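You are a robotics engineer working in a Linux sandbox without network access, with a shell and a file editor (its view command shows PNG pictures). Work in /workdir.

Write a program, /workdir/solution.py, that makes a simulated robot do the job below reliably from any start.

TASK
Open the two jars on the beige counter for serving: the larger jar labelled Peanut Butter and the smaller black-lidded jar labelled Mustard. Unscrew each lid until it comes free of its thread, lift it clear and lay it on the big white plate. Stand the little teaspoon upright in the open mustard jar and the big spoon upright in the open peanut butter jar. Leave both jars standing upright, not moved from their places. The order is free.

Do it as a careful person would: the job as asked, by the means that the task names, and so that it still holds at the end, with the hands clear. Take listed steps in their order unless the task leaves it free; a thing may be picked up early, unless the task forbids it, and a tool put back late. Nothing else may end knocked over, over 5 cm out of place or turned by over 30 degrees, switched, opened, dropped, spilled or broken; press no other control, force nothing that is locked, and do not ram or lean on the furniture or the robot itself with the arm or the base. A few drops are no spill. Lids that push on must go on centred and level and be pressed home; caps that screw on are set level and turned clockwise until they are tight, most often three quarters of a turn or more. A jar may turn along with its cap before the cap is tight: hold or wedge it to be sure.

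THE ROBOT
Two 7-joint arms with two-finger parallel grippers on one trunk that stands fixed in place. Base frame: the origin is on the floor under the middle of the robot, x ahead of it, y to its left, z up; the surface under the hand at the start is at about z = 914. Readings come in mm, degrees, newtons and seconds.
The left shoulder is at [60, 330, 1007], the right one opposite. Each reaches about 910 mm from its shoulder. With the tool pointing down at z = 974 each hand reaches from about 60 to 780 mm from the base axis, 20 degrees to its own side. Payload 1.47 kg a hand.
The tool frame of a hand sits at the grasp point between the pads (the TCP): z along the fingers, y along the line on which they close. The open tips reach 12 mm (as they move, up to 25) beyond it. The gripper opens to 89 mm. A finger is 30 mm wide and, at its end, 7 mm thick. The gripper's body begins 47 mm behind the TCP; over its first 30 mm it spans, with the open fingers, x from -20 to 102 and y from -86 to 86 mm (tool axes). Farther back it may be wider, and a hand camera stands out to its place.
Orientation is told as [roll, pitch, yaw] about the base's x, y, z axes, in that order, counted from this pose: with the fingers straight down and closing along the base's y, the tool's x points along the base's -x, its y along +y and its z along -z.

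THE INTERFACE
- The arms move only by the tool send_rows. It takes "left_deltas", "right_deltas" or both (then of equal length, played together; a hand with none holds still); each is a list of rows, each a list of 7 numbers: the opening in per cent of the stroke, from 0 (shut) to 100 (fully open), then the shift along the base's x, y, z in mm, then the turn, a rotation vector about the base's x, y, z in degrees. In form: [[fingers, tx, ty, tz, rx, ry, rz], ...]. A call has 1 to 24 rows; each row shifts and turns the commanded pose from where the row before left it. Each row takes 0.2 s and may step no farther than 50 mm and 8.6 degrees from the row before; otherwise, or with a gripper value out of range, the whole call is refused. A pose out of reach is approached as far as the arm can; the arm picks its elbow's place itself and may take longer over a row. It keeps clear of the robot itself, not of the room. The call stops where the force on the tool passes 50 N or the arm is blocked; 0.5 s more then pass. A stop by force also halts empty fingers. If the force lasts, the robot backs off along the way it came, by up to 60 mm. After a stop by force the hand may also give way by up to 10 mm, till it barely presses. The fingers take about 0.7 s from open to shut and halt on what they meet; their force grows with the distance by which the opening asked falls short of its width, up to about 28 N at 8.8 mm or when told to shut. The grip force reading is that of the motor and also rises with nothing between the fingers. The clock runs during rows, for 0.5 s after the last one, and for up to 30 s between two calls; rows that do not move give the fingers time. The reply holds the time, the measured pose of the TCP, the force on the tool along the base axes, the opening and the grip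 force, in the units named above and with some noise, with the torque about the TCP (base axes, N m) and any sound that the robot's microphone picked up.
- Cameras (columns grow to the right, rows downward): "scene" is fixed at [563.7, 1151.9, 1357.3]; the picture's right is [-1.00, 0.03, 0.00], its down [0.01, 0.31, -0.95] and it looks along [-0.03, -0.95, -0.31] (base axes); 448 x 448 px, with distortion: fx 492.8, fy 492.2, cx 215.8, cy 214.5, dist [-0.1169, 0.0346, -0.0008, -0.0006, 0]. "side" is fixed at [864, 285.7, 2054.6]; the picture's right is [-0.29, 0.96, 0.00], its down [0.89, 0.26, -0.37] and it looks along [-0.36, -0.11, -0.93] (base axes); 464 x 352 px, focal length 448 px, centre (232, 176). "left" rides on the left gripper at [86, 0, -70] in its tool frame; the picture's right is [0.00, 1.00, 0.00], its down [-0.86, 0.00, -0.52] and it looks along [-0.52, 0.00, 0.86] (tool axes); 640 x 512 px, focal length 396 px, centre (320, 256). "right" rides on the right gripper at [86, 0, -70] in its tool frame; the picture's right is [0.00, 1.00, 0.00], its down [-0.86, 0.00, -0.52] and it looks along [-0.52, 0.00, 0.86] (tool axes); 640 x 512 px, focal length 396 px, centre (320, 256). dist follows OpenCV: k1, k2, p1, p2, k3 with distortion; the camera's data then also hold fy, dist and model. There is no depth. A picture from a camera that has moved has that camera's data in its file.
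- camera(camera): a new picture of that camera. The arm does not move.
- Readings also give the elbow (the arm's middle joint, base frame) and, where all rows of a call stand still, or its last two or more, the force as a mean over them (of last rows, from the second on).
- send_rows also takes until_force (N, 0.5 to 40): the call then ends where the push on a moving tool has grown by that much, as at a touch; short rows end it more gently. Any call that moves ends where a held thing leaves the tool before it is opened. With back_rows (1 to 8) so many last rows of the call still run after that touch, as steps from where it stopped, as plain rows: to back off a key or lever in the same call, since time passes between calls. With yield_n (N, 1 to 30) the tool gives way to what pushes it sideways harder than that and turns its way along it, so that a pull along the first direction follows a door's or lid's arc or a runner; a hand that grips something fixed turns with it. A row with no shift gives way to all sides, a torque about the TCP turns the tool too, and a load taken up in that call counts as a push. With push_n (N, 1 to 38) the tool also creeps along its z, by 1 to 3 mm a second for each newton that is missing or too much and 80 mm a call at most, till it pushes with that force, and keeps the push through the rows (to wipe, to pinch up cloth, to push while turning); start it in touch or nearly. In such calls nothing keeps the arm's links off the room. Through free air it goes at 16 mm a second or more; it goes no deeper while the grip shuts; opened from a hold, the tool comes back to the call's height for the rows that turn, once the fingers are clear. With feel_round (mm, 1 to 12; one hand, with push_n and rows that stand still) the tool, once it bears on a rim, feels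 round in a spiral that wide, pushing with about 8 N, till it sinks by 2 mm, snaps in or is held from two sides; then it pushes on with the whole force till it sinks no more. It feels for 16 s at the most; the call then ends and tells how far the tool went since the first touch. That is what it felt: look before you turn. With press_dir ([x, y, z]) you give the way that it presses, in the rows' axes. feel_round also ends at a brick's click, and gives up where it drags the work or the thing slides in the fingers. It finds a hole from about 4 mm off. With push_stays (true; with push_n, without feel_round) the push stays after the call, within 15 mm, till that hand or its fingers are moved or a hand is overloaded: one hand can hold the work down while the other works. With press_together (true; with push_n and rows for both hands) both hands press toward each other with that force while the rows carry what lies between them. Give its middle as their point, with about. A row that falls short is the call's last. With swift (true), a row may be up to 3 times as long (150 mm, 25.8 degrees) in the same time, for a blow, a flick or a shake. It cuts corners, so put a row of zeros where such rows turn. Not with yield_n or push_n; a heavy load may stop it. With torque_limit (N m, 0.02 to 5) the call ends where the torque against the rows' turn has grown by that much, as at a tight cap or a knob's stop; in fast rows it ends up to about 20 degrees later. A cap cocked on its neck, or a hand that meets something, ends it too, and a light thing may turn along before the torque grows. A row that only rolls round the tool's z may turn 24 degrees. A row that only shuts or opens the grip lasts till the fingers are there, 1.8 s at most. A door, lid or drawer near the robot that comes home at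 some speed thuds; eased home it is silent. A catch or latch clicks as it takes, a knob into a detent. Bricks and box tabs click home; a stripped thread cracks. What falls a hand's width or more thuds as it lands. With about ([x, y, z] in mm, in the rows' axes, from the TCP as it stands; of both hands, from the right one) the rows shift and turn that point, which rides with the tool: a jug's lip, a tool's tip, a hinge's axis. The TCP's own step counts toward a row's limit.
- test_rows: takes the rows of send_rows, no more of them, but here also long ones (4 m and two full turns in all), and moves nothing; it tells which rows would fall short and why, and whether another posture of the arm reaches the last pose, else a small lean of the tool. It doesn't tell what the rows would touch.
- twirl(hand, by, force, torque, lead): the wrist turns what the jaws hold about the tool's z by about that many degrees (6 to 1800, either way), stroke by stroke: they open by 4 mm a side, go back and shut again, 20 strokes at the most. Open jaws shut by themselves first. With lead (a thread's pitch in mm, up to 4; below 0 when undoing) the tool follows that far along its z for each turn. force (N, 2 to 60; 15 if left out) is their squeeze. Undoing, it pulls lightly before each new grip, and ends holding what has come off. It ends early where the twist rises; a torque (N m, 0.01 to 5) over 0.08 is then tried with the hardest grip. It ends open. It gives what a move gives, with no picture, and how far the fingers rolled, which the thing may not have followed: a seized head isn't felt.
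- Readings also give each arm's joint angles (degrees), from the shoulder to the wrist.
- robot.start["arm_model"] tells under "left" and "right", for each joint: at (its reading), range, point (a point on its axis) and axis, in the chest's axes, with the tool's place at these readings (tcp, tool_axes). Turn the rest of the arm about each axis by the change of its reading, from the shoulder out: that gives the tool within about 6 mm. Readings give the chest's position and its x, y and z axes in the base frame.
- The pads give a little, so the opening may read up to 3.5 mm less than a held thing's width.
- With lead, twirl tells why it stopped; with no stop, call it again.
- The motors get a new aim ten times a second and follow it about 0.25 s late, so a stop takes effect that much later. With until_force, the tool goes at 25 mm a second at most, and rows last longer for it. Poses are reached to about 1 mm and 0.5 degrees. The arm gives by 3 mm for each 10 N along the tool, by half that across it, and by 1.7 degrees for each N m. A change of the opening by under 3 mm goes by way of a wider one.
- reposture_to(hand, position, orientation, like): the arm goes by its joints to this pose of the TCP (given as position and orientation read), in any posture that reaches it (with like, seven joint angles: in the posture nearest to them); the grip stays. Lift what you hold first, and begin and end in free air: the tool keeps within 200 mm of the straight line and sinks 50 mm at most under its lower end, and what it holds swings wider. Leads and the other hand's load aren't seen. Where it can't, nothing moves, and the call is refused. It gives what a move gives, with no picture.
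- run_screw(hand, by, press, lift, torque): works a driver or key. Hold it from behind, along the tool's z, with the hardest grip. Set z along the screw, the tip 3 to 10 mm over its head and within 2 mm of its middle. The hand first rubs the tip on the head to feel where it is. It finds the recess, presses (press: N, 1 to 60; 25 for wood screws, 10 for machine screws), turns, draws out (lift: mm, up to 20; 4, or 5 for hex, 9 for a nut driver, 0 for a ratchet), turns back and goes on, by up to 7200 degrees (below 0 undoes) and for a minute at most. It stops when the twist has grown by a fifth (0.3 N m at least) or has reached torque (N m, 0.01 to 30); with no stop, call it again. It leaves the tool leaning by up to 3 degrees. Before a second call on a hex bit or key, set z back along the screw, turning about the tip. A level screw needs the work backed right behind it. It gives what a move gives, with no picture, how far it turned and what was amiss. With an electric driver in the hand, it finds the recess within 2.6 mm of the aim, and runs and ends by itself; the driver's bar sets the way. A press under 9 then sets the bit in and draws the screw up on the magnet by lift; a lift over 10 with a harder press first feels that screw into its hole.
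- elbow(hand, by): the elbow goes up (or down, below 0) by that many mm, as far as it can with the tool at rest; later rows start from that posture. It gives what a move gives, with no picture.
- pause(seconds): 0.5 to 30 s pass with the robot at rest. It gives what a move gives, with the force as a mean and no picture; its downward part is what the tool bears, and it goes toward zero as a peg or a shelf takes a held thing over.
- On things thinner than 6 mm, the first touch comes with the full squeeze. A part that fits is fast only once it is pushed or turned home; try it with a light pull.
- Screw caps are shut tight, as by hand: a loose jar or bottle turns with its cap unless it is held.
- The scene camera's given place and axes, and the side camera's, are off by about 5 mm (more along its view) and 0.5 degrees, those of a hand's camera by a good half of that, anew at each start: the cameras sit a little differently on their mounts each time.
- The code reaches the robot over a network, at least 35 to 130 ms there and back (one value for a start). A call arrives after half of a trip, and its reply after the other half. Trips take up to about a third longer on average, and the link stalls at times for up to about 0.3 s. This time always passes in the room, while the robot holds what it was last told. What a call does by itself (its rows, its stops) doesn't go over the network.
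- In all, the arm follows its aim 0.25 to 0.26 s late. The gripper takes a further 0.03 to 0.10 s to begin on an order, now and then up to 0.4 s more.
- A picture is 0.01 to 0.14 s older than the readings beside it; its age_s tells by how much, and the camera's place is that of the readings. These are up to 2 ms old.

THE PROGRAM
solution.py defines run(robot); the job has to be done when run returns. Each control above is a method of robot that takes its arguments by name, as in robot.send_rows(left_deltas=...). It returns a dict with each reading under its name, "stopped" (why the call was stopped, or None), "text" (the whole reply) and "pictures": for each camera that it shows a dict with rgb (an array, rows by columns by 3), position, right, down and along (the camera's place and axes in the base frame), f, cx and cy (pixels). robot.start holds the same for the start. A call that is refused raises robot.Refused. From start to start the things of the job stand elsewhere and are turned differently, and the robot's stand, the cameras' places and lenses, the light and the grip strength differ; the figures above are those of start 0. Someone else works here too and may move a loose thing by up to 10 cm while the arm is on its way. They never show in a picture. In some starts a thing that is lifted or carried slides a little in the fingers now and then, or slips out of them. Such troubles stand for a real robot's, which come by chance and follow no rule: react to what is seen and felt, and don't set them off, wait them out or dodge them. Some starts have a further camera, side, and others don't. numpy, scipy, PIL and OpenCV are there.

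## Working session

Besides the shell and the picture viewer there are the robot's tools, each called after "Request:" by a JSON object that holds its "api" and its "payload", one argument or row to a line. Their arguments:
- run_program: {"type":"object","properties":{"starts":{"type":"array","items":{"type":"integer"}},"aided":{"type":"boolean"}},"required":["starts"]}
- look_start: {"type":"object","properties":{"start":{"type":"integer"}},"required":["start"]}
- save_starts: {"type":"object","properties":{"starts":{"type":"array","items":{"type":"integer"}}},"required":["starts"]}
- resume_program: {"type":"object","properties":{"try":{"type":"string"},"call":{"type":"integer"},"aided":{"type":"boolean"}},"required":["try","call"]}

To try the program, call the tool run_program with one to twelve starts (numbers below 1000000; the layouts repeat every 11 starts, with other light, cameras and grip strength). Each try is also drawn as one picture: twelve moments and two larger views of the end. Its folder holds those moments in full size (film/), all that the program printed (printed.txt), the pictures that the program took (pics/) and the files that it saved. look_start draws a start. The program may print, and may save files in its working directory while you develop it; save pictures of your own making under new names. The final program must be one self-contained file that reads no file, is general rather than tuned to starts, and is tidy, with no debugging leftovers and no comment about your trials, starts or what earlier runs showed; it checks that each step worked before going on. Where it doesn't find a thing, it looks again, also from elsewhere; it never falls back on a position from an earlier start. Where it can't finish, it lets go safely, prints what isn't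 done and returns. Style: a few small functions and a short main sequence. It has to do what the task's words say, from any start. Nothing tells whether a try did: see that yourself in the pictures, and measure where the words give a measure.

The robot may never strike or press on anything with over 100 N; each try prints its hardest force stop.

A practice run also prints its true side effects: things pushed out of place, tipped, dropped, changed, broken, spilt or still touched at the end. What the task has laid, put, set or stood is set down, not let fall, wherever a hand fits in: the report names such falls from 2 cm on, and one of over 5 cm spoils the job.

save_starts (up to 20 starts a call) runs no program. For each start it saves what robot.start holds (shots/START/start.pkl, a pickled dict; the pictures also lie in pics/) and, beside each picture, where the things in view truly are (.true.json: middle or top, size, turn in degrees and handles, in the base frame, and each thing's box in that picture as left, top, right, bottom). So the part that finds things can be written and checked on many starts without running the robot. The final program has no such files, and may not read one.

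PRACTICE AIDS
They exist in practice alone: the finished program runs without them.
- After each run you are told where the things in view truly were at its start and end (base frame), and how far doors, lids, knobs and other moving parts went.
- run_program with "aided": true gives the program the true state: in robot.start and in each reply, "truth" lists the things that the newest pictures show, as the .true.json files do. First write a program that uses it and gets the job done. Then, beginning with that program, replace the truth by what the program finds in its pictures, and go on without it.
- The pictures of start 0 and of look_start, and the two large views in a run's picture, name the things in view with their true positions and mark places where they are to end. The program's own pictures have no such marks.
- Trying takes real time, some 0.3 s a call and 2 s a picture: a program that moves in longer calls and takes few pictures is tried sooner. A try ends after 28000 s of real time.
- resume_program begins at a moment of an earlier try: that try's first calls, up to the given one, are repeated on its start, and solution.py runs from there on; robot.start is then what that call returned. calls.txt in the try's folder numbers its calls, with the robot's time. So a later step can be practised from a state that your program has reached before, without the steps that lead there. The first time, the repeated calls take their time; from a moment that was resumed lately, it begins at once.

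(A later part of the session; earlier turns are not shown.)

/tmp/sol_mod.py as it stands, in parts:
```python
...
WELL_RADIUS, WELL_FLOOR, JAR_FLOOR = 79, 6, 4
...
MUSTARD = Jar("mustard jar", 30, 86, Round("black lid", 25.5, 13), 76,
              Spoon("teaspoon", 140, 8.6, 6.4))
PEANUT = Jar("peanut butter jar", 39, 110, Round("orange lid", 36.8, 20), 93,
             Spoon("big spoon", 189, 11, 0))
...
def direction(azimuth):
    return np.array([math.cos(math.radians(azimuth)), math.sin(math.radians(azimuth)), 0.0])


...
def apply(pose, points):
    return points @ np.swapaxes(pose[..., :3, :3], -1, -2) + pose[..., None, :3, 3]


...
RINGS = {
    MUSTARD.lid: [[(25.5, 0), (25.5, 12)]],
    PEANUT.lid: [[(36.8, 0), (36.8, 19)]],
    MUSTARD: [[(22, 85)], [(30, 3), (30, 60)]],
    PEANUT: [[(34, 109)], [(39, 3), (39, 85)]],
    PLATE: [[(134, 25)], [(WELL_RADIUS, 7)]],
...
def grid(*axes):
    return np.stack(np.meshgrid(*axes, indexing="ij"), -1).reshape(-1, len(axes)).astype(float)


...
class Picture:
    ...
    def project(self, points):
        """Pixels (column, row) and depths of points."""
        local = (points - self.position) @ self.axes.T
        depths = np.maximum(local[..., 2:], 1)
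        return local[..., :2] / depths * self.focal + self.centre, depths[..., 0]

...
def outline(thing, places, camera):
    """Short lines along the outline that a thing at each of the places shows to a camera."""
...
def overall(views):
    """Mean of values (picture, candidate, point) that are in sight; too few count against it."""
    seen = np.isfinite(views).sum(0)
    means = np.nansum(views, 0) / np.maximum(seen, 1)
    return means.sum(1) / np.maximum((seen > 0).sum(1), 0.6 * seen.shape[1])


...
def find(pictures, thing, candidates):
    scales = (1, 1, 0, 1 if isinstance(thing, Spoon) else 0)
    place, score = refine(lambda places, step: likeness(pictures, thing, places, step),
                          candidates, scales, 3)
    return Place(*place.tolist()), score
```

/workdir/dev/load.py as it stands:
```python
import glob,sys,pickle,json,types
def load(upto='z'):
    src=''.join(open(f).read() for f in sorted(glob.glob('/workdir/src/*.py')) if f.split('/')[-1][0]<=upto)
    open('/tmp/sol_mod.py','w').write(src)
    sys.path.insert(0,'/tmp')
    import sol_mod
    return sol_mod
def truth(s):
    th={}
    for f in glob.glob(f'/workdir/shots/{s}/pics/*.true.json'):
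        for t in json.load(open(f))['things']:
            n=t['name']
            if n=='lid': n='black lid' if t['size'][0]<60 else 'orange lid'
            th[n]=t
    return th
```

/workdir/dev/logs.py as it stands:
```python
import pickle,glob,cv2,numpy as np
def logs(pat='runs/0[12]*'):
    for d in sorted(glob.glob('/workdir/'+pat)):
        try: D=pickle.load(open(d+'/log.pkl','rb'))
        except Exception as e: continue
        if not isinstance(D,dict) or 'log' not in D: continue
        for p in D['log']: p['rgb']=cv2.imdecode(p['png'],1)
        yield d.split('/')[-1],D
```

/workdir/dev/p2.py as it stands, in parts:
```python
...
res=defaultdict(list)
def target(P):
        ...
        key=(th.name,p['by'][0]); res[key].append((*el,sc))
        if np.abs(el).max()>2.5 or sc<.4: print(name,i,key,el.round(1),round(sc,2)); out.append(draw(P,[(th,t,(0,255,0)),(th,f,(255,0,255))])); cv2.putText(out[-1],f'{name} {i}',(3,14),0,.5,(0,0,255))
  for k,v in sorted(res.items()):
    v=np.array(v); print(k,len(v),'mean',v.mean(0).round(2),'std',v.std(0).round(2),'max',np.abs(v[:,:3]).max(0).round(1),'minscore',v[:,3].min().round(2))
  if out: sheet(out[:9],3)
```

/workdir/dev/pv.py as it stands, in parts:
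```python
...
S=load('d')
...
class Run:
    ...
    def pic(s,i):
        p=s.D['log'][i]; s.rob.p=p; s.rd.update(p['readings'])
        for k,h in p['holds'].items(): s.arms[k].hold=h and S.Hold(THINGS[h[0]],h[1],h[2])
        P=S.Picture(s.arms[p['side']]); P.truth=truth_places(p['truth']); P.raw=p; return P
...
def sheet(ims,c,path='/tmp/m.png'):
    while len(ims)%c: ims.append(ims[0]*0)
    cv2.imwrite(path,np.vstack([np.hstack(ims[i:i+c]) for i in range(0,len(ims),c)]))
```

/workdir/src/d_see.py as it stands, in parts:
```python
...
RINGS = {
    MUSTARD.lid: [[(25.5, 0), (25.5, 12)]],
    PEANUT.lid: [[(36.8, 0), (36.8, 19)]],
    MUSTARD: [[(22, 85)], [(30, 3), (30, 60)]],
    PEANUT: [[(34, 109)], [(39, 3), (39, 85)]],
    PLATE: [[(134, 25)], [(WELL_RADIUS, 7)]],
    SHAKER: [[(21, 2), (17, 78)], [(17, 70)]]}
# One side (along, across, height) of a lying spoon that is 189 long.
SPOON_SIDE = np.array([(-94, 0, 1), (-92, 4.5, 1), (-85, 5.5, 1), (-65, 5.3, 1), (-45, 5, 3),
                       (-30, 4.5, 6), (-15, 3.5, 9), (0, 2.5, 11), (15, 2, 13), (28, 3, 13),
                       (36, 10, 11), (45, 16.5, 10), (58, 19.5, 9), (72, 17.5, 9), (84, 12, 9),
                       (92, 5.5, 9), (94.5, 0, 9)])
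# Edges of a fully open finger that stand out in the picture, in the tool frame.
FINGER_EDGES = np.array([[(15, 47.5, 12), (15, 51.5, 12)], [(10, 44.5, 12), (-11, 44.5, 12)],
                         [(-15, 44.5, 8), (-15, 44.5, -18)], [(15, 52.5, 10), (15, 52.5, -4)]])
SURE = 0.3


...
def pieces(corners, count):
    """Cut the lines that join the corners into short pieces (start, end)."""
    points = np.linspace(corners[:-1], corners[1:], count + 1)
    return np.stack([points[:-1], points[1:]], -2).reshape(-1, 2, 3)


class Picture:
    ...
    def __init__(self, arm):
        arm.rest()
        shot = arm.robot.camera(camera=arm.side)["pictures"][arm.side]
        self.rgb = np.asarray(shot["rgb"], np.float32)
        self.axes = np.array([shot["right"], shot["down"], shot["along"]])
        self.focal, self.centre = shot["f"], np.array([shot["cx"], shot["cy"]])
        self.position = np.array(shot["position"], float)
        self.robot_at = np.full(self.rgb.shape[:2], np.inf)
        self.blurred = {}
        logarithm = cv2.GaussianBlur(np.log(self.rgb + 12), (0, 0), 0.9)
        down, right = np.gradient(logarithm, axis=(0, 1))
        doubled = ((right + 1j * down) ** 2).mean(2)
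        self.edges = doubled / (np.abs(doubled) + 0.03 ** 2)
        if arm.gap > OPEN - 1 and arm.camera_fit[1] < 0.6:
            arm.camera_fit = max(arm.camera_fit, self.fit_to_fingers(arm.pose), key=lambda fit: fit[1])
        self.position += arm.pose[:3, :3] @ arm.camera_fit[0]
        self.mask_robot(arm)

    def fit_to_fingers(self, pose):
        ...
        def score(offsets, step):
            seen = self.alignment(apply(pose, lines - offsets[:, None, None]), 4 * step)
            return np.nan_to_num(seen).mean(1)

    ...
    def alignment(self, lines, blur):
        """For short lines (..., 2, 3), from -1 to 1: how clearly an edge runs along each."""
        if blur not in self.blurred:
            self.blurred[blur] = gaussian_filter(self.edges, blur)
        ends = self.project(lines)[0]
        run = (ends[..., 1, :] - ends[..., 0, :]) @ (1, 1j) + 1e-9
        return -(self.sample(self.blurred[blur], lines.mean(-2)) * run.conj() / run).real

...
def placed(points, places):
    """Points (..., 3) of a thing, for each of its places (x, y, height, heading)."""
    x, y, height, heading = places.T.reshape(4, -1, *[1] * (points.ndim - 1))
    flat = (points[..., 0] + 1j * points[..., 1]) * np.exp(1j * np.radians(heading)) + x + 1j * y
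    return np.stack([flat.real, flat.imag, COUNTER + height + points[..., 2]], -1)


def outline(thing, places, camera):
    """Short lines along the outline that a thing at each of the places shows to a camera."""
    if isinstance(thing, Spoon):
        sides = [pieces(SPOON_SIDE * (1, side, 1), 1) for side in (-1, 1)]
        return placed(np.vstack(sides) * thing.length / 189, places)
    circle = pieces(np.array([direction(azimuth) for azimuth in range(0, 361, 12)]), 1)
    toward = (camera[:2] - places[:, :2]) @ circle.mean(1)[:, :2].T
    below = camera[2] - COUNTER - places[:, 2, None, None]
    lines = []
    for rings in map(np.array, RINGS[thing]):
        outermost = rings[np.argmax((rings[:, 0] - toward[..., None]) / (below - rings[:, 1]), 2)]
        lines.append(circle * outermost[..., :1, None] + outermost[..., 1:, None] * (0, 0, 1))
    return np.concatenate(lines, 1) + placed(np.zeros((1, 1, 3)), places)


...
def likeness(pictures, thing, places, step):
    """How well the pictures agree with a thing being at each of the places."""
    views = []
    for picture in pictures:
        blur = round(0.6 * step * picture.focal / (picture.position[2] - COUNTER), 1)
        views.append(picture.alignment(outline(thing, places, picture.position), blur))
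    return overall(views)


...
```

```bash
cd /workdir/dev; cat > p5.py <<'E'
from pv import *
from p2 import target
out=[]
for spec in sys.argv[1:]:
  run,idx=spec.split(':'); idx=[int(i) for i in idx.split(',')]
  for name,D in logs('runs/'+run):
    R=Run(D); R.pic(0); R.pic(1)
    for i in idx:
        P=R.pic(i); th=target(P); t=P.truth[th]; sp=isinstance(th,S.Spoon)
        c=S.grid(range(-15,16,3),range(-15,16,3),[0],range(-12,13,4) if sp else [0])+t+(1,-1,0,1)
        f,sc=S.find([P],th,c); print(name,i,th.name,t,np.round(f,1),round(sc,2))
        px=P.project(S.outline(th,np.array([t],float),P.position)[0])[0].reshape(-1,2)
        lo,hi=px.min(0),px.max(0); size=(hi-lo).max()+40; lo=(lo+hi)/2-size/2; k=600/size
        im=cv2.warpAffine((255*(P.rgb[...,::-1]/255.)**.7).astype(np.uint8),np.array([[k,0,-lo[0]*k],[0,k,-lo[1]*k]]),(600,600),flags=cv2.INTER_CUBIC)
        for pl,col in((t,(0,255,0)),(f,(255,0,255))):
            for a in P.project(S.outline(th,np.array([pl],float),P.position)[0])[0]:
                a=(a-lo)*k*16; cv2.line(im,tuple((a[0]*.7+a[1]*.3).round().astype(int)),tuple((a[0]*.3+a[1]*.7).round().astype(int)),col,1,cv2.LINE_AA,4)
        cv2.putText(im,f'{name} {i}',(3,14),0,.5,(0,0,255)); out.append(im)
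sheet(out,3)
E
python p5.py 024_start6:6,7,10,11 024_start9:6,9
```

```text
024_start6 6 black lid Place(x=452.0, y=-124.0, height=76, heading=0.0) [ 452.6 -128.    76.     1. ] 0.87
024_start6 7 black lid Place(x=452.0, y=-124.0, height=76, heading=0.0) [ 454.1 -126.5   76.     1. ] 0.87
024_start6 10 orange lid Place(x=511.0, y=193.0, height=93, heading=0.0) [516.1 191.8  93.    1. ] 0.61
024_start6 11 orange lid Place(x=511.0, y=193.0, height=93, heading=0.0) [516.5 192.4  93.    1. ] 0.7
024_start9 6 black lid Place(x=585.0, y=-318.0, height=76, heading=0.0) [ 586.  -318.6   76.     1. ] 0.91
024_start9 9 black lid Place(x=857.0, y=-9.0, height=6, heading=0.0) [857.2  -8.5   6.    1. ] 0.73
```

View /tmp/m.png

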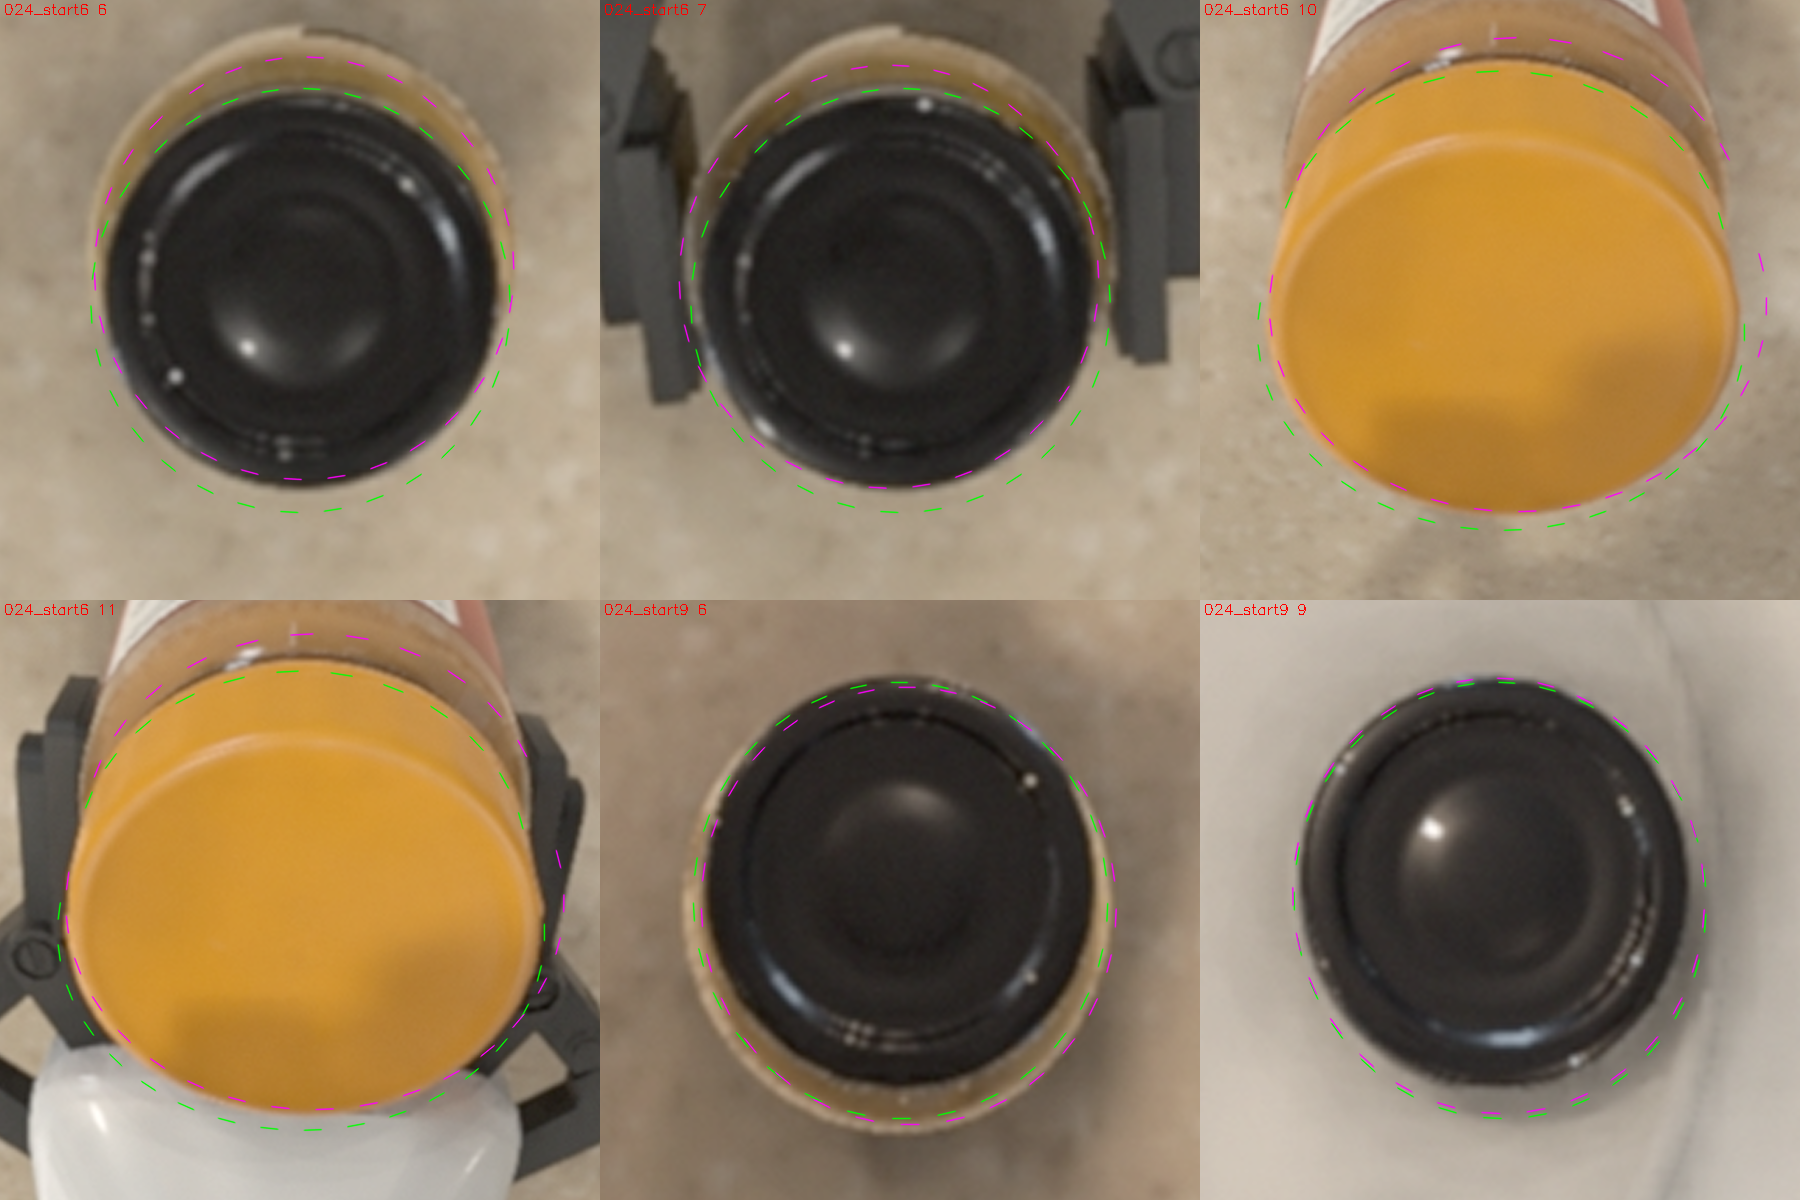

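```bash
cd /workdir; python - <<'E'
p='src/d_see.py'; s=open(p).read()
s=s.replace("self.edges = doubled / (np.abs(doubled) + 0.03 ** 2)","self.edges = doubled / (cv2.dilate(np.abs(doubled), np.ones((5, 5))) + 0.03 ** 2)")
s=s.replace("seen = self.alignment(apply(pose, lines - offsets[:, None, None]), 4 * step)","seen = self.alignment(apply(pose, lines - offsets[:, None, None]), 3 * step)")
s=s.replace("arm.camera_fit[1] < 0.6","arm.camera_fit[1] < 0.3")
open(p,'w').write(s)
E
cd dev; cat > p6.py <<'E'
# measure each finger edge's offset after the common fit
from pv import *
out=[];fits=[]
for name,D in logs('runs/02[34]*'):
    R=Run(D); done=set()
    for i,p in enumerate(D['log'][:8]):
        if p['side'] in done or p['readings'][p['side']+'_finger_gap']<88: continue
        done.add(p['side'])
        P=R.pic(i); arm=R.arms[p['side']]; row=[]
        for e,axis in zip(S.FINGER_EDGES,[(1,0,0),(0,1,0),(0,1,0),(0,1,0)]):
            for side in(-1,1):
                ds=np.arange(-2,2.01,.1)
                v=[np.nanmean(P.alignment(S.apply(arm.pose,S.pieces((e+d*np.array(axis))*(1,side,1),16)),.8)) for d in ds]
                row.append(ds[np.argmax(v)])
        out.append(row); fits.append((*arm.camera_fit[0],arm.camera_fit[1]))
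print(len(out),np.mean(out,0).round(2),np.std(out,0).round(2)); print(np.mean(fits,0).round(2),np.std(fits,0).round(2),np.min(fits,0))
E
python p6.py 2>&1 | tail -3
```

```text
  v=[np.nanmean(P.alignment(S.apply(arm.pose,S.pieces((e+d*np.array(axis))*(1,side,1),16)),.8)) for d in ds]
46 [-1.94 -1.94 -0.78 -1.    0.48  0.52 -0.23 -0.23] [0.38 0.29 0.57 0.56 0.53 0.54 0.19 0.16]
[0.41 0.04 0.27 0.52] [2.79 1.51 3.18 0.03] [-5.5        -2.75       -4.25        0.42530508]
```

```bash
cd /workdir/dev; sed -i 's/row=\[\]$/row=[]; P.robot_at[:]=np.inf/' p6.py; python p6.py 2>&1 | tail -2
cat > p7.py <<'E'
# fit the ring sizes, each picture free to shift
from pv import *
from p2 import target
from collections import defaultdict
from scipy.optimize import minimize
cases=defaultdict(list)
for name,D in logs('runs/024*'):
    R=Run(D); R.pic(0); R.pic(1)
    for i,p in enumerate(D['log'][:30]):
        if p['by'][1]=='survey': continue
        P=R.pic(i); th=target(P)
        if th is None or isinstance(th,S.Spoon): continue
        t=np.array(P.truth[th],float); P.alignment(np.zeros((1,2,3)),1.2); P.rgb=P.edges=P.raw=None
        P.blurred={1.2:P.blurred[1.2].astype(np.complex64)}; P.robot_at=P.robot_at.astype(np.float16)
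        if len(cases[th])<22: cases[th].append((P,t))
G=S.grid(np.arange(-5,5.1,.5),np.arange(-5,5.1,.5),[0],[0])
def total(th,rings):
    S.RINGS[th]=rings
    return np.mean([S.overall([P.alignment(S.outline(th,G+t,P.position),1.2)]).max() for P,t in cases[th]])
def scan(th,make,*ranges):
    import itertools
    r=sorted(((total(th,make(*v)),v) for v in itertools.product(*ranges)),reverse=True)
    print(th.name,[(round(float(a),3),tuple(map(float,b))) for a,b in r[:7]],flush=True)
A=np.arange
scan(S.MUSTARD.lid,lambda r,r2,h:[[(r,1),(r2,h)]],A(24,25.6,.5),A(23,25.1,.5),(9,11))
scan(S.PEANUT.lid,lambda r,r2,h:[[(r,1),(r2,h)]],A(35.5,37.1,.5),A(35,37.1,.5),(16,18))
scan(S.PLATE,lambda r,h:[[(r,h)]],A(131,136.1,1),(22,24))
scan(S.PLATE,lambda r,h:[[(r,h)]],A(74,100.1,1),(7,))
scan(S.MUSTARD,lambda r:[[(r,85)]],A(16,28.1,.5))
scan(S.MUSTARD,lambda r:[[(r,60)]],A(27,32.1,.5))
scan(S.PEANUT,lambda r:[[(r,109)]],A(28,40.1,.5))
E
time python p7.py
```

```text
46 [ 0.2   0.03  0.09  0.05  0.42  0.34 -0.24 -0.24] [0.3  0.24 0.12 0.11 0.16 0.16 0.18 0.17]
[0.41 0.04 0.27 0.52] [2.79 1.51 3.18 0.03] [-5.5        -2.75       -4.25        0.42530508]
black lid [(0.465, (24.0, 24.5, 9.0)), (0.464, (25.5, 23.0, 9.0)), (0.462, (25.5, 23.5, 9.0)), (0.462, (25.5, 23.0, 11.0)), (0.461, (24.5, 24.5, 9.0)), (0.456, (24.0, 24.5, 11.0)), (0.452, (25.0, 24.5, 9.0))]
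orange lid [(0.472, (36.5, 36.0, 18.0)), (0.468, (37.0, 35.5, 18.0)), (0.467, (36.0, 36.0, 18.0)), (0.464, (36.5, 35.5, 18.0)), (0.463, (37.0, 36.0, 18.0)), (0.454, (37.0, 35.0, 18.0)), (0.446, (36.0, 35.5, 18.0))]
plate [(0.285, (135.0, 24.0)), (0.281, (136.0, 24.0)), (0.265, (136.0, 22.0)), (0.248, (134.0, 24.0)), (0.229, (135.0, 22.0)), (0.215, (133.0, 24.0)), (0.207, (134.0, 22.0))]
plate [(0.271, (78.0, 7.0)), (0.26, (77.0, 7.0)), (0.226, (79.0, 7.0)), (0.224, (76.0, 7.0)), (0.205, (80.0, 7.0)), (0.199, (75.0, 7.0)), (0.19, (81.0, 7.0))]
mustard jar [(0.426, (18.0,)), (0.42, (18.5,)), (0.41, (19.0,)), (0.388, (19.5,)), (0.387, (25.5,)), (0.377, (25.0,)), (0.367, (17.5,))]
mustard jar [(0.396, (28.0,)), (0.369, (28.5,)), (0.358, (27.5,)), (0.328, (29.0,)), (0.299, (27.0,)), (0.28, (29.5,)), (0.233, (30.0,))]
peanut butter jar [(0.382, (31.0,)), (0.362, (33.5,)), (0.358, (28.0,)), (0.357, (30.5,)), (0.355, (32.0,)), (0.354, (32.5,)), (0.351, (31.5,))]
real	1m12.913s
user	1m26.681s
sys	0m0.851s
```

```bash
cd /workdir; python - <<'E'
p='src/d_see.py'; s=open(p).read()
s=s.replace("[[(25.5, 0), (25.5, 12)]]","[[(25, 1), (23.7, 10)]]").replace("[[(36.8, 0), (36.8, 19)]]","[[(36.5, 1), (36, 18)]]")
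s=s.replace("[[(134, 25)], [(WELL_RADIUS, 7)]]","[[(135, 24)], [(78, 7)]]")
s=s.replace("[[(22, 85)], [(30, 3), (30, 60)]]","[[(18.5, 85)], [(28, 3), (28, 60)]]").replace("[[(34, 109)], [(39, 3), (39, 85)]]","[[(31, 109)], [(38, 3), (38, 85)]]")
s=s.replace("""[[(15, 47.5, 12), (15, 51.5, 12)], [(10, 44.5, 12), (-11, 44.5, 12)],
                         [(-15, 44.5, 8), (-15, 44.5, -18)], [(15, 52.5, 10), (15, 52.5, -4)]]""","""[[(14.6, 47.5, 12), (14.6, 51.5, 12)], [(10, 44.5, 12), (-11, 44.5, 12)],
                         [(-14.6, 44.5, 8), (-14.6, 44.5, -18)], [(14.6, 52.2, 10), (14.6, 52.2, -4)]]""")
open(p,'w').write(s)
E
cd dev; python p5.py 024_start6:14,17 024_start2:14,17 024_start3:14,17 038_start1:42,15 038_start5:58
```

```text
024_start6 14 mustard jar Place(x=451.0, y=-123.0, height=0.0, heading=0.0) [ 452.4 -121.8    0.     1. ] 0.5
024_start6 17 peanut butter jar Place(x=511.0, y=193.0, height=0.0, heading=0.0) [511.4 192.    0.    1. ] 0.54
024_start2 14 mustard jar Place(x=392.0, y=-295.0, height=0.0, heading=0.0) [ 392.1 -295.2    0.     1. ] 0.58
024_start2 17 peanut butter jar Place(x=351.0, y=-161.0, height=0.0, heading=0.0) [ 352.8 -161.4    0.     1. ] 0.4
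024_start3 14 mustard jar Place(x=641.0, y=-175.0, height=0.0, heading=0.0) [ 640.7 -174.3    0.     1. ] 0.61
024_start3 17 peanut butter jar Place(x=548.0, y=301.0, height=0.0, heading=0.0) [548.8 301.9   0.    1. ] 0.53
038_start1 42 big spoon Place(x=860.0, y=435.0, height=0, heading=-89.0) [858.  435.3   0.  -92.9] 0.44
038_start1 15 teaspoon Place(x=565.0, y=-275.0, height=0, heading=46.0) [ 566.6 -277.1    0.    44.4] 0.32
038_start5 58 teaspoon Place(x=551.0, y=-247.0, height=0, heading=99.0) [ 553.7 -254.4    0.    98.7] 0.36
```

View /tmp/m.png

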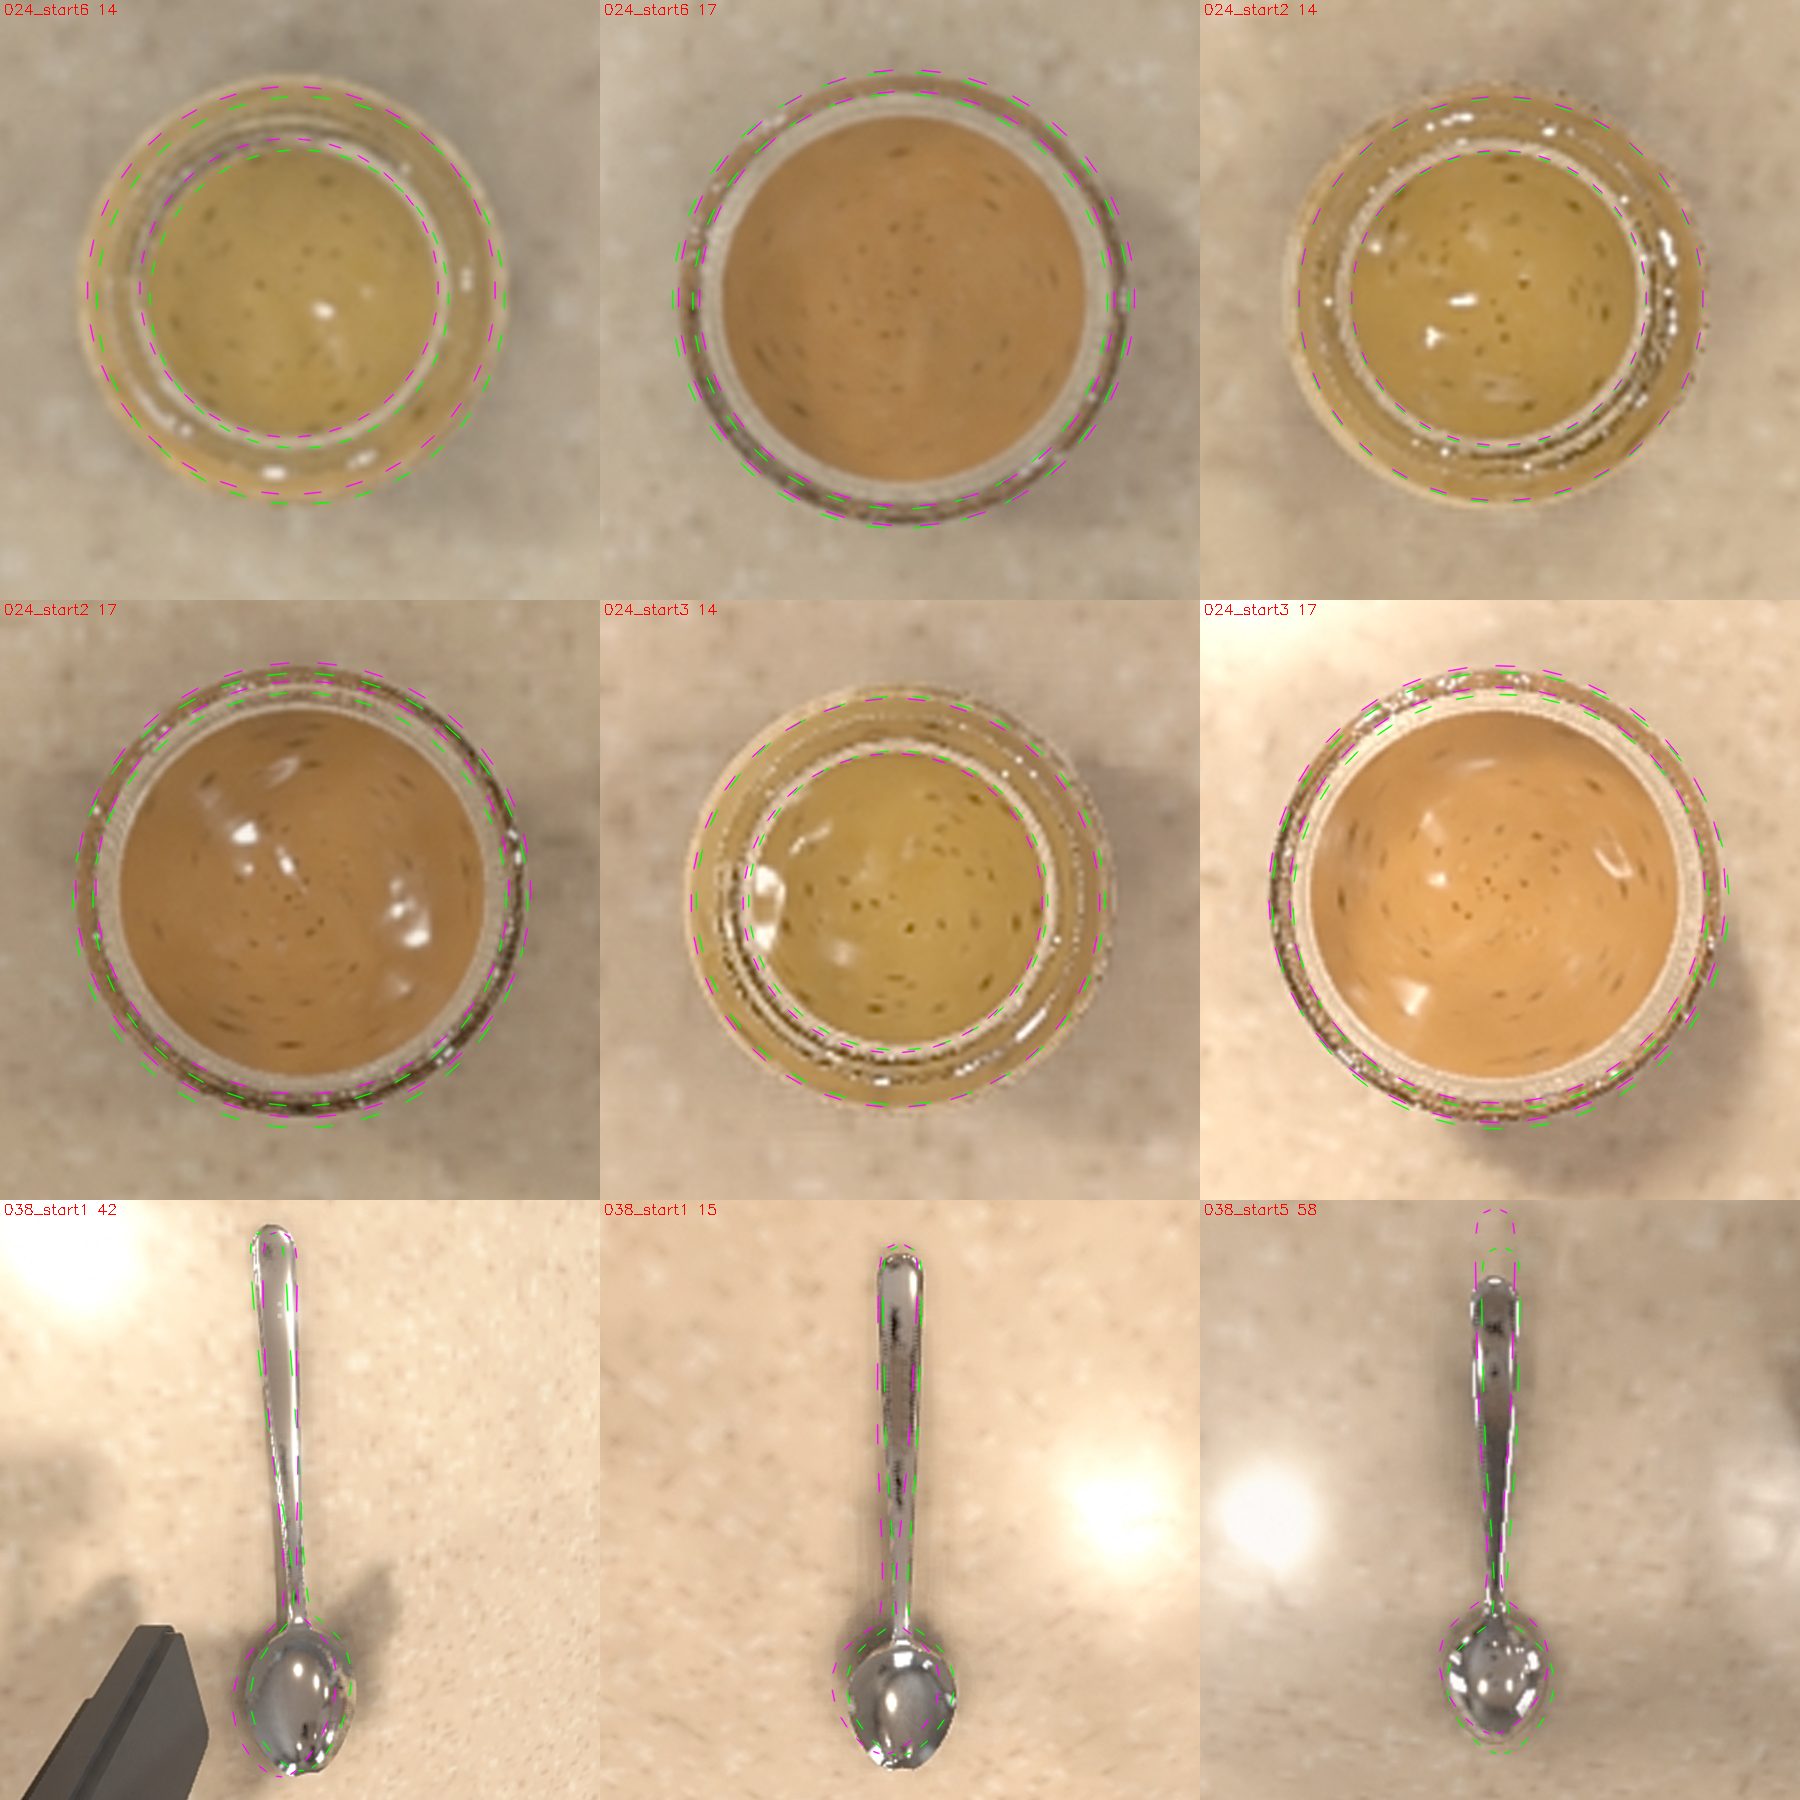

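```bash
cd /workdir; sed -i 's/\[\[(18.5, 85)\], \[(28, 3), (28, 60)\]\]/[[(18.3, 85)], [(28, 3), (28, 60)]]/; s/\[\[(31, 109)\], \[(38, 3), (38, 85)\]\]/[[(27.8, 109)], [(37.5, 3), (37.5, 85)]]/' src/d_see.py; cd dev; cat > p8.py <<'E'
from pv import *
from p2 import target
cases=[]
for name,D in logs('runs/0[23][48]*'):
    R=Run(D); R.pic(0); R.pic(1); n=0
    for i,p in enumerate(D['log'][:32]):
        if p['by'][0] not in('pick_up','look_down','unscrew') or (p['by'][1]=='survey' and i>5) or i in(7,11): continue
        P=R.pic(i)
        for th in (S.MUSTARD.spoon,S.PEANUT.spoon):
            if th not in P.truth: continue
            t=np.array(P.truth[th],float)
            if np.isfinite(P.alignment(S.outline(th,t[None],P.position),1.)).mean()<.99: continue
            tr=[x for x in p['truth'] if x['name']==('spoon' if th.length>150 else 'teaspoon')][0]
            P.edges=P.edges.astype(np.complex64); P.blurred={1.:P.blurred[1.].astype(np.complex64)}; P.robot_at=P.robot_at.astype(np.float16)
            cases.append([P,th,t,t.copy(),p['by'][0],name,i,tr['tilt'],tr['foot_top_z']])
        P.rgb=P.raw=None
print(len(cases),sum(c[4]=='pick_up' for c in cases))
cases=[c for c in cases if c[7]<40]
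G=S.grid(np.arange(-2,2.1,1),np.arange(-2,2.1,1),[0],(-1,-.5,0,.5,1))
def val(c,pl,n=2):
    P,th=c[:2]; L=np.vstack([S.pieces(S.SPOON_SIDE*(1,s,1),n) for s in(-1,1)])*th.length/189
    return np.nan_to_num(P.alignment(S.placed(L,pl),1.)).mean(1)
def total(): return np.mean([val(c,c[3][None])[0]*(2 if c[4]=='pick_up' else 1) for c in cases])
for it in range(3):
    for c in cases: c[3]=c[2]+G[np.argmax(val(c,c[2]+G))]
    b=total()
    for k in range(len(S.SPOON_SIDE)):
        for ax in (0,1,2):
            if ax==1 and k in(0,len(S.SPOON_SIDE)-1) or ax==0 and 2<k<9: continue
            for sg in(1,-1):
                while True:
                    d=sg*(.5 if ax==1 else 1); S.SPOON_SIDE[k,ax]+=d; v=total()
                    if v>b and S.SPOON_SIDE[k,2]>=0: b=v
                    else: S.SPOON_SIDE[k,ax]-=d; break
    print(it,b,S.SPOON_SIDE.tolist(),flush=True)
E
time python p8.py
```

```text
112 41
0 0.3861238305403375 [[-95.0, 0.0, 2.0], [-92.0, 5.0, 1.0], [-71.0, 5.5, 1.0], [-65.0, 5.3, 1.0], [-45.0, 5.0, 3.0], [-30.0, 4.5, 6.0], [-15.0, 3.5, 9.0], [0.0, 2.5, 12.0], [15.0, 2.5, 14.0], [29.0, 3.5, 13.0], [36.0, 10.5, 11.0], [45.0, 17.0, 10.0], [58.0, 19.5, 9.0], [74.0, 17.5, 9.0], [86.0, 12.5, 9.0], [94.0, 4.0, 10.0], [94.5, 0.0, 10.0]]
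1 0.40971067085003404 [[-95.0, 0.0, 2.0], [-92.0, 5.5, 1.0], [-68.0, 5.5, 1.0], [-65.0, 5.3, 1.0], [-45.0, 5.0, 3.0], [-30.0, 4.5, 6.0], [-15.0, 3.5, 10.0], [0.0, 3.0, 12.0], [15.0, 2.5, 14.0], [30.0, 3.5, 13.0], [37.0, 11.0, 11.0], [45.0, 17.0, 10.0], [58.0, 20.0, 10.0], [74.0, 18.0, 9.0], [87.0, 12.5, 10.0], [94.0, 4.0, 11.0], [94.5, 0.0, 10.0]]
2 0.41936967247183027 [[-95.0, 0.0, 2.0], [-92.0, 5.5, 1.0], [-68.0, 5.5, 1.0], [-65.0, 5.3, 1.0], [-45.0, 5.0, 3.0], [-30.0, 4.5, 6.0], [-15.0, 3.5, 10.0], [0.0, 3.0, 12.0], [15.0, 2.5, 14.0], [30.0, 3.5, 13.0], [37.0, 11.0, 11.0], [46.0, 17.0, 10.0], [59.0, 20.0, 10.0], [74.0, 18.0, 9.0], [87.0, 12.5, 10.0], [94.0, 4.0, 11.0], [94.5, 0.0, 10.0]]
real	1m2.013s
user	1m18.510s
sys	0m1.205s
```

```bash
cd /workdir; python - <<'E'
import re
p='src/d_see.py'; s=open(p).read()
a=s.index("SPOON_SIDE = "); b=s.index("# Edges of a fully")
s=s[:a]+"""SPOON_SIDE = np.array([(-95, 0, 2), (-92, 5.5, 1), (-68, 5.5, 1), (-45, 5, 3), (-22, 4, 8),
                       (0, 3, 12), (15, 2.5, 14), (30, 3.5, 13), (37, 11, 11), (46, 17, 10),
                       (59, 20, 10), (74, 18, 9), (87, 12.5, 10), (94, 4, 11), (94.5, 0, 10)])
"""+s[b:]
s=s.replace("sides = [pieces(SPOON_SIDE * (1, side, 1), 1) for side in (-1, 1)]","sides = [pieces(SPOON_SIDE * (1, side, 1), 2) for side in (-1, 1)]")
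s=s.replace("np.ones((5, 5))) + 0.03 ** 2)","np.ones((DIL, DIL))) + KK ** 2)").replace("SURE = 0.3","SURE = 0.3\nDIL,KK,BL=5,.03,.6").replace("round(0.6 * step","round(BL * step")
open(p,'w').write(s)
E
cd dev; cat > p9.py <<'E'
from pv import *
from p2 import target
from collections import defaultdict
np.set_printoptions(suppress=True,linewidth=200)
cases=[]
for name,D in logs('runs/0[23][48]*'):
    R=Run(D); R.pic(0); R.pic(1)
    for i,p in enumerate(D['log'][:32]):
        if p['by'][1]=='survey': continue
        P=R.pic(i); th=target(P)
        if th is None: continue
        tr=[x for x in p['truth'] if x['name']==('spoon' if getattr(th,'length',0)>150 else 'teaspoon')]
        if isinstance(th,S.Spoon) and tr[0]['tilt']>40: continue
        P.edges=None; P.rgb=P.rgb.astype(np.uint8); P.robot_at=P.robot_at.astype(np.float16); P.raw=None; P.blurred={}
        pose=R.arms[p['side']].pose
        cases.append((P,th,np.array(P.truth[th],float),p['by'][0],pose,name,i))
for spec in sys.argv[1:]:
    dil,kk,bl=eval(spec); S.BL=bl; res=defaultdict(list)
    for P,th,t,by,pose,name,i in cases:
        lg=cv2.GaussianBlur(np.log(P.rgb.astype(np.float32)+12),(0,0),.9); d,r=np.gradient(lg,axis=(0,1)); db=((r+1j*d)**2).mean(2)
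        P.edges=db/(cv2.dilate(np.abs(db),np.ones((dil,dil)))+kk**2); sp=isinstance(th,S.Spoon)
        c=S.grid(range(-15,16,3),range(-15,16,3),[0],range(-12,13,4) if sp else [0])+t+(1,-1,0,1)
        f,sc=S.find([P],th,c); e=np.array(f)-t; P.edges=None; P.blurred={}
        u=S.direction(t[3])[:2] if sp else -pose[:2,0]/np.linalg.norm(pose[:2,0])
        res[th.name,'' if sp else by].append((e[:2]@u,e[:2]@(-u[1],u[0]),e[3]*sp,sc))
    print(spec)
    for k,v in sorted(res.items()):
        v=np.array(v); print('  %-36s'%str(k),len(v),'mean',v.mean(0).round(2),'std',v.std(0).round(2),'max',np.abs(v[:,:3]).max(0).round(1),'minscore',v[:,3].min().round(2),flush=True)
E
time python p9.py 5,.03,.6 5,.06,.6 5,.06,1.2 9,.06,1
```

```text
5,.03,.6
  ('big spoon', '')                    20 mean [ 0.73 -0.34 -0.25  0.44] std [2.34 0.62 0.8  0.07] max [6.7 2.  2.8] minscore 0.29
  ('black lid', 'put_down')            15 mean [ 0.05 -0.23  0.    0.67] std [0.75 0.33 0.   0.07] max [2.1 0.8 0. ] minscore 0.53
  ('black lid', 'unscrew')             30 mean [-0.67  0.02  0.    0.62] std [1.71 0.81 0.   0.1 ] max [5.4 2.8 0. ] minscore 0.4
  ('mustard jar', 'look_down')         24 mean [-0.65 -0.54  0.    0.59] std [0.6  0.53 0.   0.03] max [1.8 1.8 0. ] minscore 0.55
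  ('orange lid', 'put_down')           15 mean [-1.28 -0.    0.    0.68] std [0.77 0.3  0.   0.07] max [2.8 0.5 0. ] minscore 0.54
  ('orange lid', 'unscrew')            30 mean [-1.28  0.05  0.    0.67] std [0.82 0.39 0.   0.06] max [2.6 0.9 0. ] minscore 0.54
  ('peanut butter jar', 'look_down')   17 mean [-0.76 -0.02  0.    0.55] std [0.41 0.44 0.   0.06] max [1.7 0.9 0. ] minscore 0.47
  ('plate', 'lay_lid')                 30 mean [-1.39 -0.07  0.    0.4 ] std [0.66 0.66 0.   0.07] max [3.  1.7 0. ] minscore 0.28
  ('teaspoon', '')                     25 mean [ 1.01 -0.3   0.08  0.41] std [2.45 0.68 0.7  0.07] max [8.6 1.5 1.8] minscore 0.27
5,.06,.6
  ('big spoon', '')                    20 mean [ 1.19 -0.25 -0.04  0.41] std [1.54 0.45 0.46 0.07] max [4.6 1.  1.1] minscore 0.27
  ('black lid', 'put_down')            15 mean [ 0.05 -0.23  0.    0.66] std [0.75 0.33 0.   0.07] max [2.1 0.8 0. ] minscore 0.53
  ('black lid', 'unscrew')             30 mean [-0.29 -0.06  0.    0.62] std [1.32 0.63 0.   0.09] max [5.4 2.1 0. ] minscore 0.37
  ('mustard jar', 'look_down')         24 mean [-0.6  -0.54  0.    0.52] std [0.62 0.53 0.   0.03] max [1.8 1.8 0. ] minscore 0.45
  ('orange lid', 'put_down')           15 mean [-1.28  0.02  0.    0.6 ] std [0.76 0.31 0.   0.07] max [2.7 0.5 0. ] minscore 0.46
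  ('orange lid', 'unscrew')            30 mean [-1.29  0.03  0.    0.61] std [0.82 0.39 0.   0.05] max [2.6 0.9 0. ] minscore 0.49
  ('peanut butter jar', 'look_down')   17 mean [-0.76 -0.02  0.    0.51] std [0.41 0.44 0.   0.05] max [1.7 0.9 0. ] minscore 0.43
  ('plate', 'lay_lid')                 30 mean [-1.44 -0.09  0.    0.26] std [0.61 0.65 0.   0.07] max [3.  1.7 0. ] minscore 0.15
  ('teaspoon', '')                     25 mean [ 2.01 -0.45  0.08  0.39] std [1.55 0.7  0.6  0.05] max [6.2 2.  1.8] minscore 0.26
5,.06,1.2
  ('big spoon', '')                    20 mean [ 1.31 -0.31 -0.02  0.37] std [0.69 0.39 0.49 0.06] max [2.4 1.  1.1] minscore 0.28
  ('black lid', 'put_down')            15 mean [ 0.04 -0.17  0.    0.65] std [0.75 0.41 0.   0.06] max [2.1 0.8 0. ] minscore 0.56
  ('black lid', 'unscrew')             30 mean [-0.07 -0.14  0.    0.63] std [0.89 0.46 0.   0.08] max [2.6 1.1 0. ] minscore 0.46
  ('mustard jar', 'look_down')         24 mean [-0.63 -0.53  0.    0.52] std [0.63 0.55 0.   0.03] max [1.8 1.8 0. ] minscore 0.45
  ('orange lid', 'put_down')           15 mean [-1.28 -0.03  0.    0.56] std [0.77 0.3  0.   0.06] max [2.8 0.5 0. ] minscore 0.44
  ('orange lid', 'unscrew')            30 mean [-0.93  0.02  0.    0.58] std [1.89 0.37 0.   0.07] max [8.3 0.9 0. ] minscore 0.3
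  ('peanut butter jar', 'look_down')   17 mean [-0.76 -0.02  0.    0.51] std [0.41 0.44 0.   0.05] max [1.7 0.9 0. ] minscore 0.42
  ('plate', 'lay_lid')                 30 mean [-1.4  -0.14  0.    0.25] std [0.59 0.69 0.   0.07] max [2.5 1.7 0. ] minscore 0.14
  ('teaspoon', '')                     25 mean [ 1.88 -0.44  0.11  0.35] std [1.39 0.62 0.61 0.05] max [5.2 1.5 1.9] minscore 0.22
9,.06,1
  ('big spoon', '')                    20 mean [ 1.25 -0.32 -0.16  0.33] std [0.8  0.47 0.76 0.06] max [2.4 1.4 2.8] minscore 0.23
  ('black lid', 'put_down')            15 mean [ 0.06 -0.18  0.    0.62] std [0.8  0.39 0.   0.06] max [2.1 0.8 0. ] minscore 0.53
  ('black lid', 'unscrew')             30 mean [-0.09 -0.15  0.    0.58] std [0.9  0.48 0.   0.07] max [2.6 1.3 0. ] minscore 0.44
  ('mustard jar', 'look_down')         24 mean [-0.59 -0.51  0.    0.47] std [0.64 0.55 0.   0.03] max [1.8 1.8 0. ] minscore 0.41
  ('orange lid', 'put_down')           15 mean [-1.27 -0.    0.    0.53] std [0.76 0.31 0.   0.06] max [2.7 0.5 0. ] minscore 0.4
  ('orange lid', 'unscrew')            30 mean [-1.29  0.04  0.    0.55] std [0.83 0.39 0.   0.05] max [2.6 0.9 0. ] minscore 0.41
  ('peanut butter jar', 'look_down')   17 mean [-0.77 -0.04  0.    0.43] std [0.45 0.43 0.   0.05] max [1.7 0.9 0. ] minscore 0.37
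  ('plate', 'lay_lid')                 30 mean [-1.44 -0.14  0.    0.24] std [0.62 0.68 0.   0.07] max [2.5 1.7 0. ] minscore 0.15
  ('teaspoon', '')                     25 mean [ 1.8  -0.46  0.08  0.3 ] std [1.43 0.68 0.59 0.05] max [5.2 1.7 1.9] minscore 0.19
real	3m43.939s
user	4m1.021s
sys	0m1.182s
```

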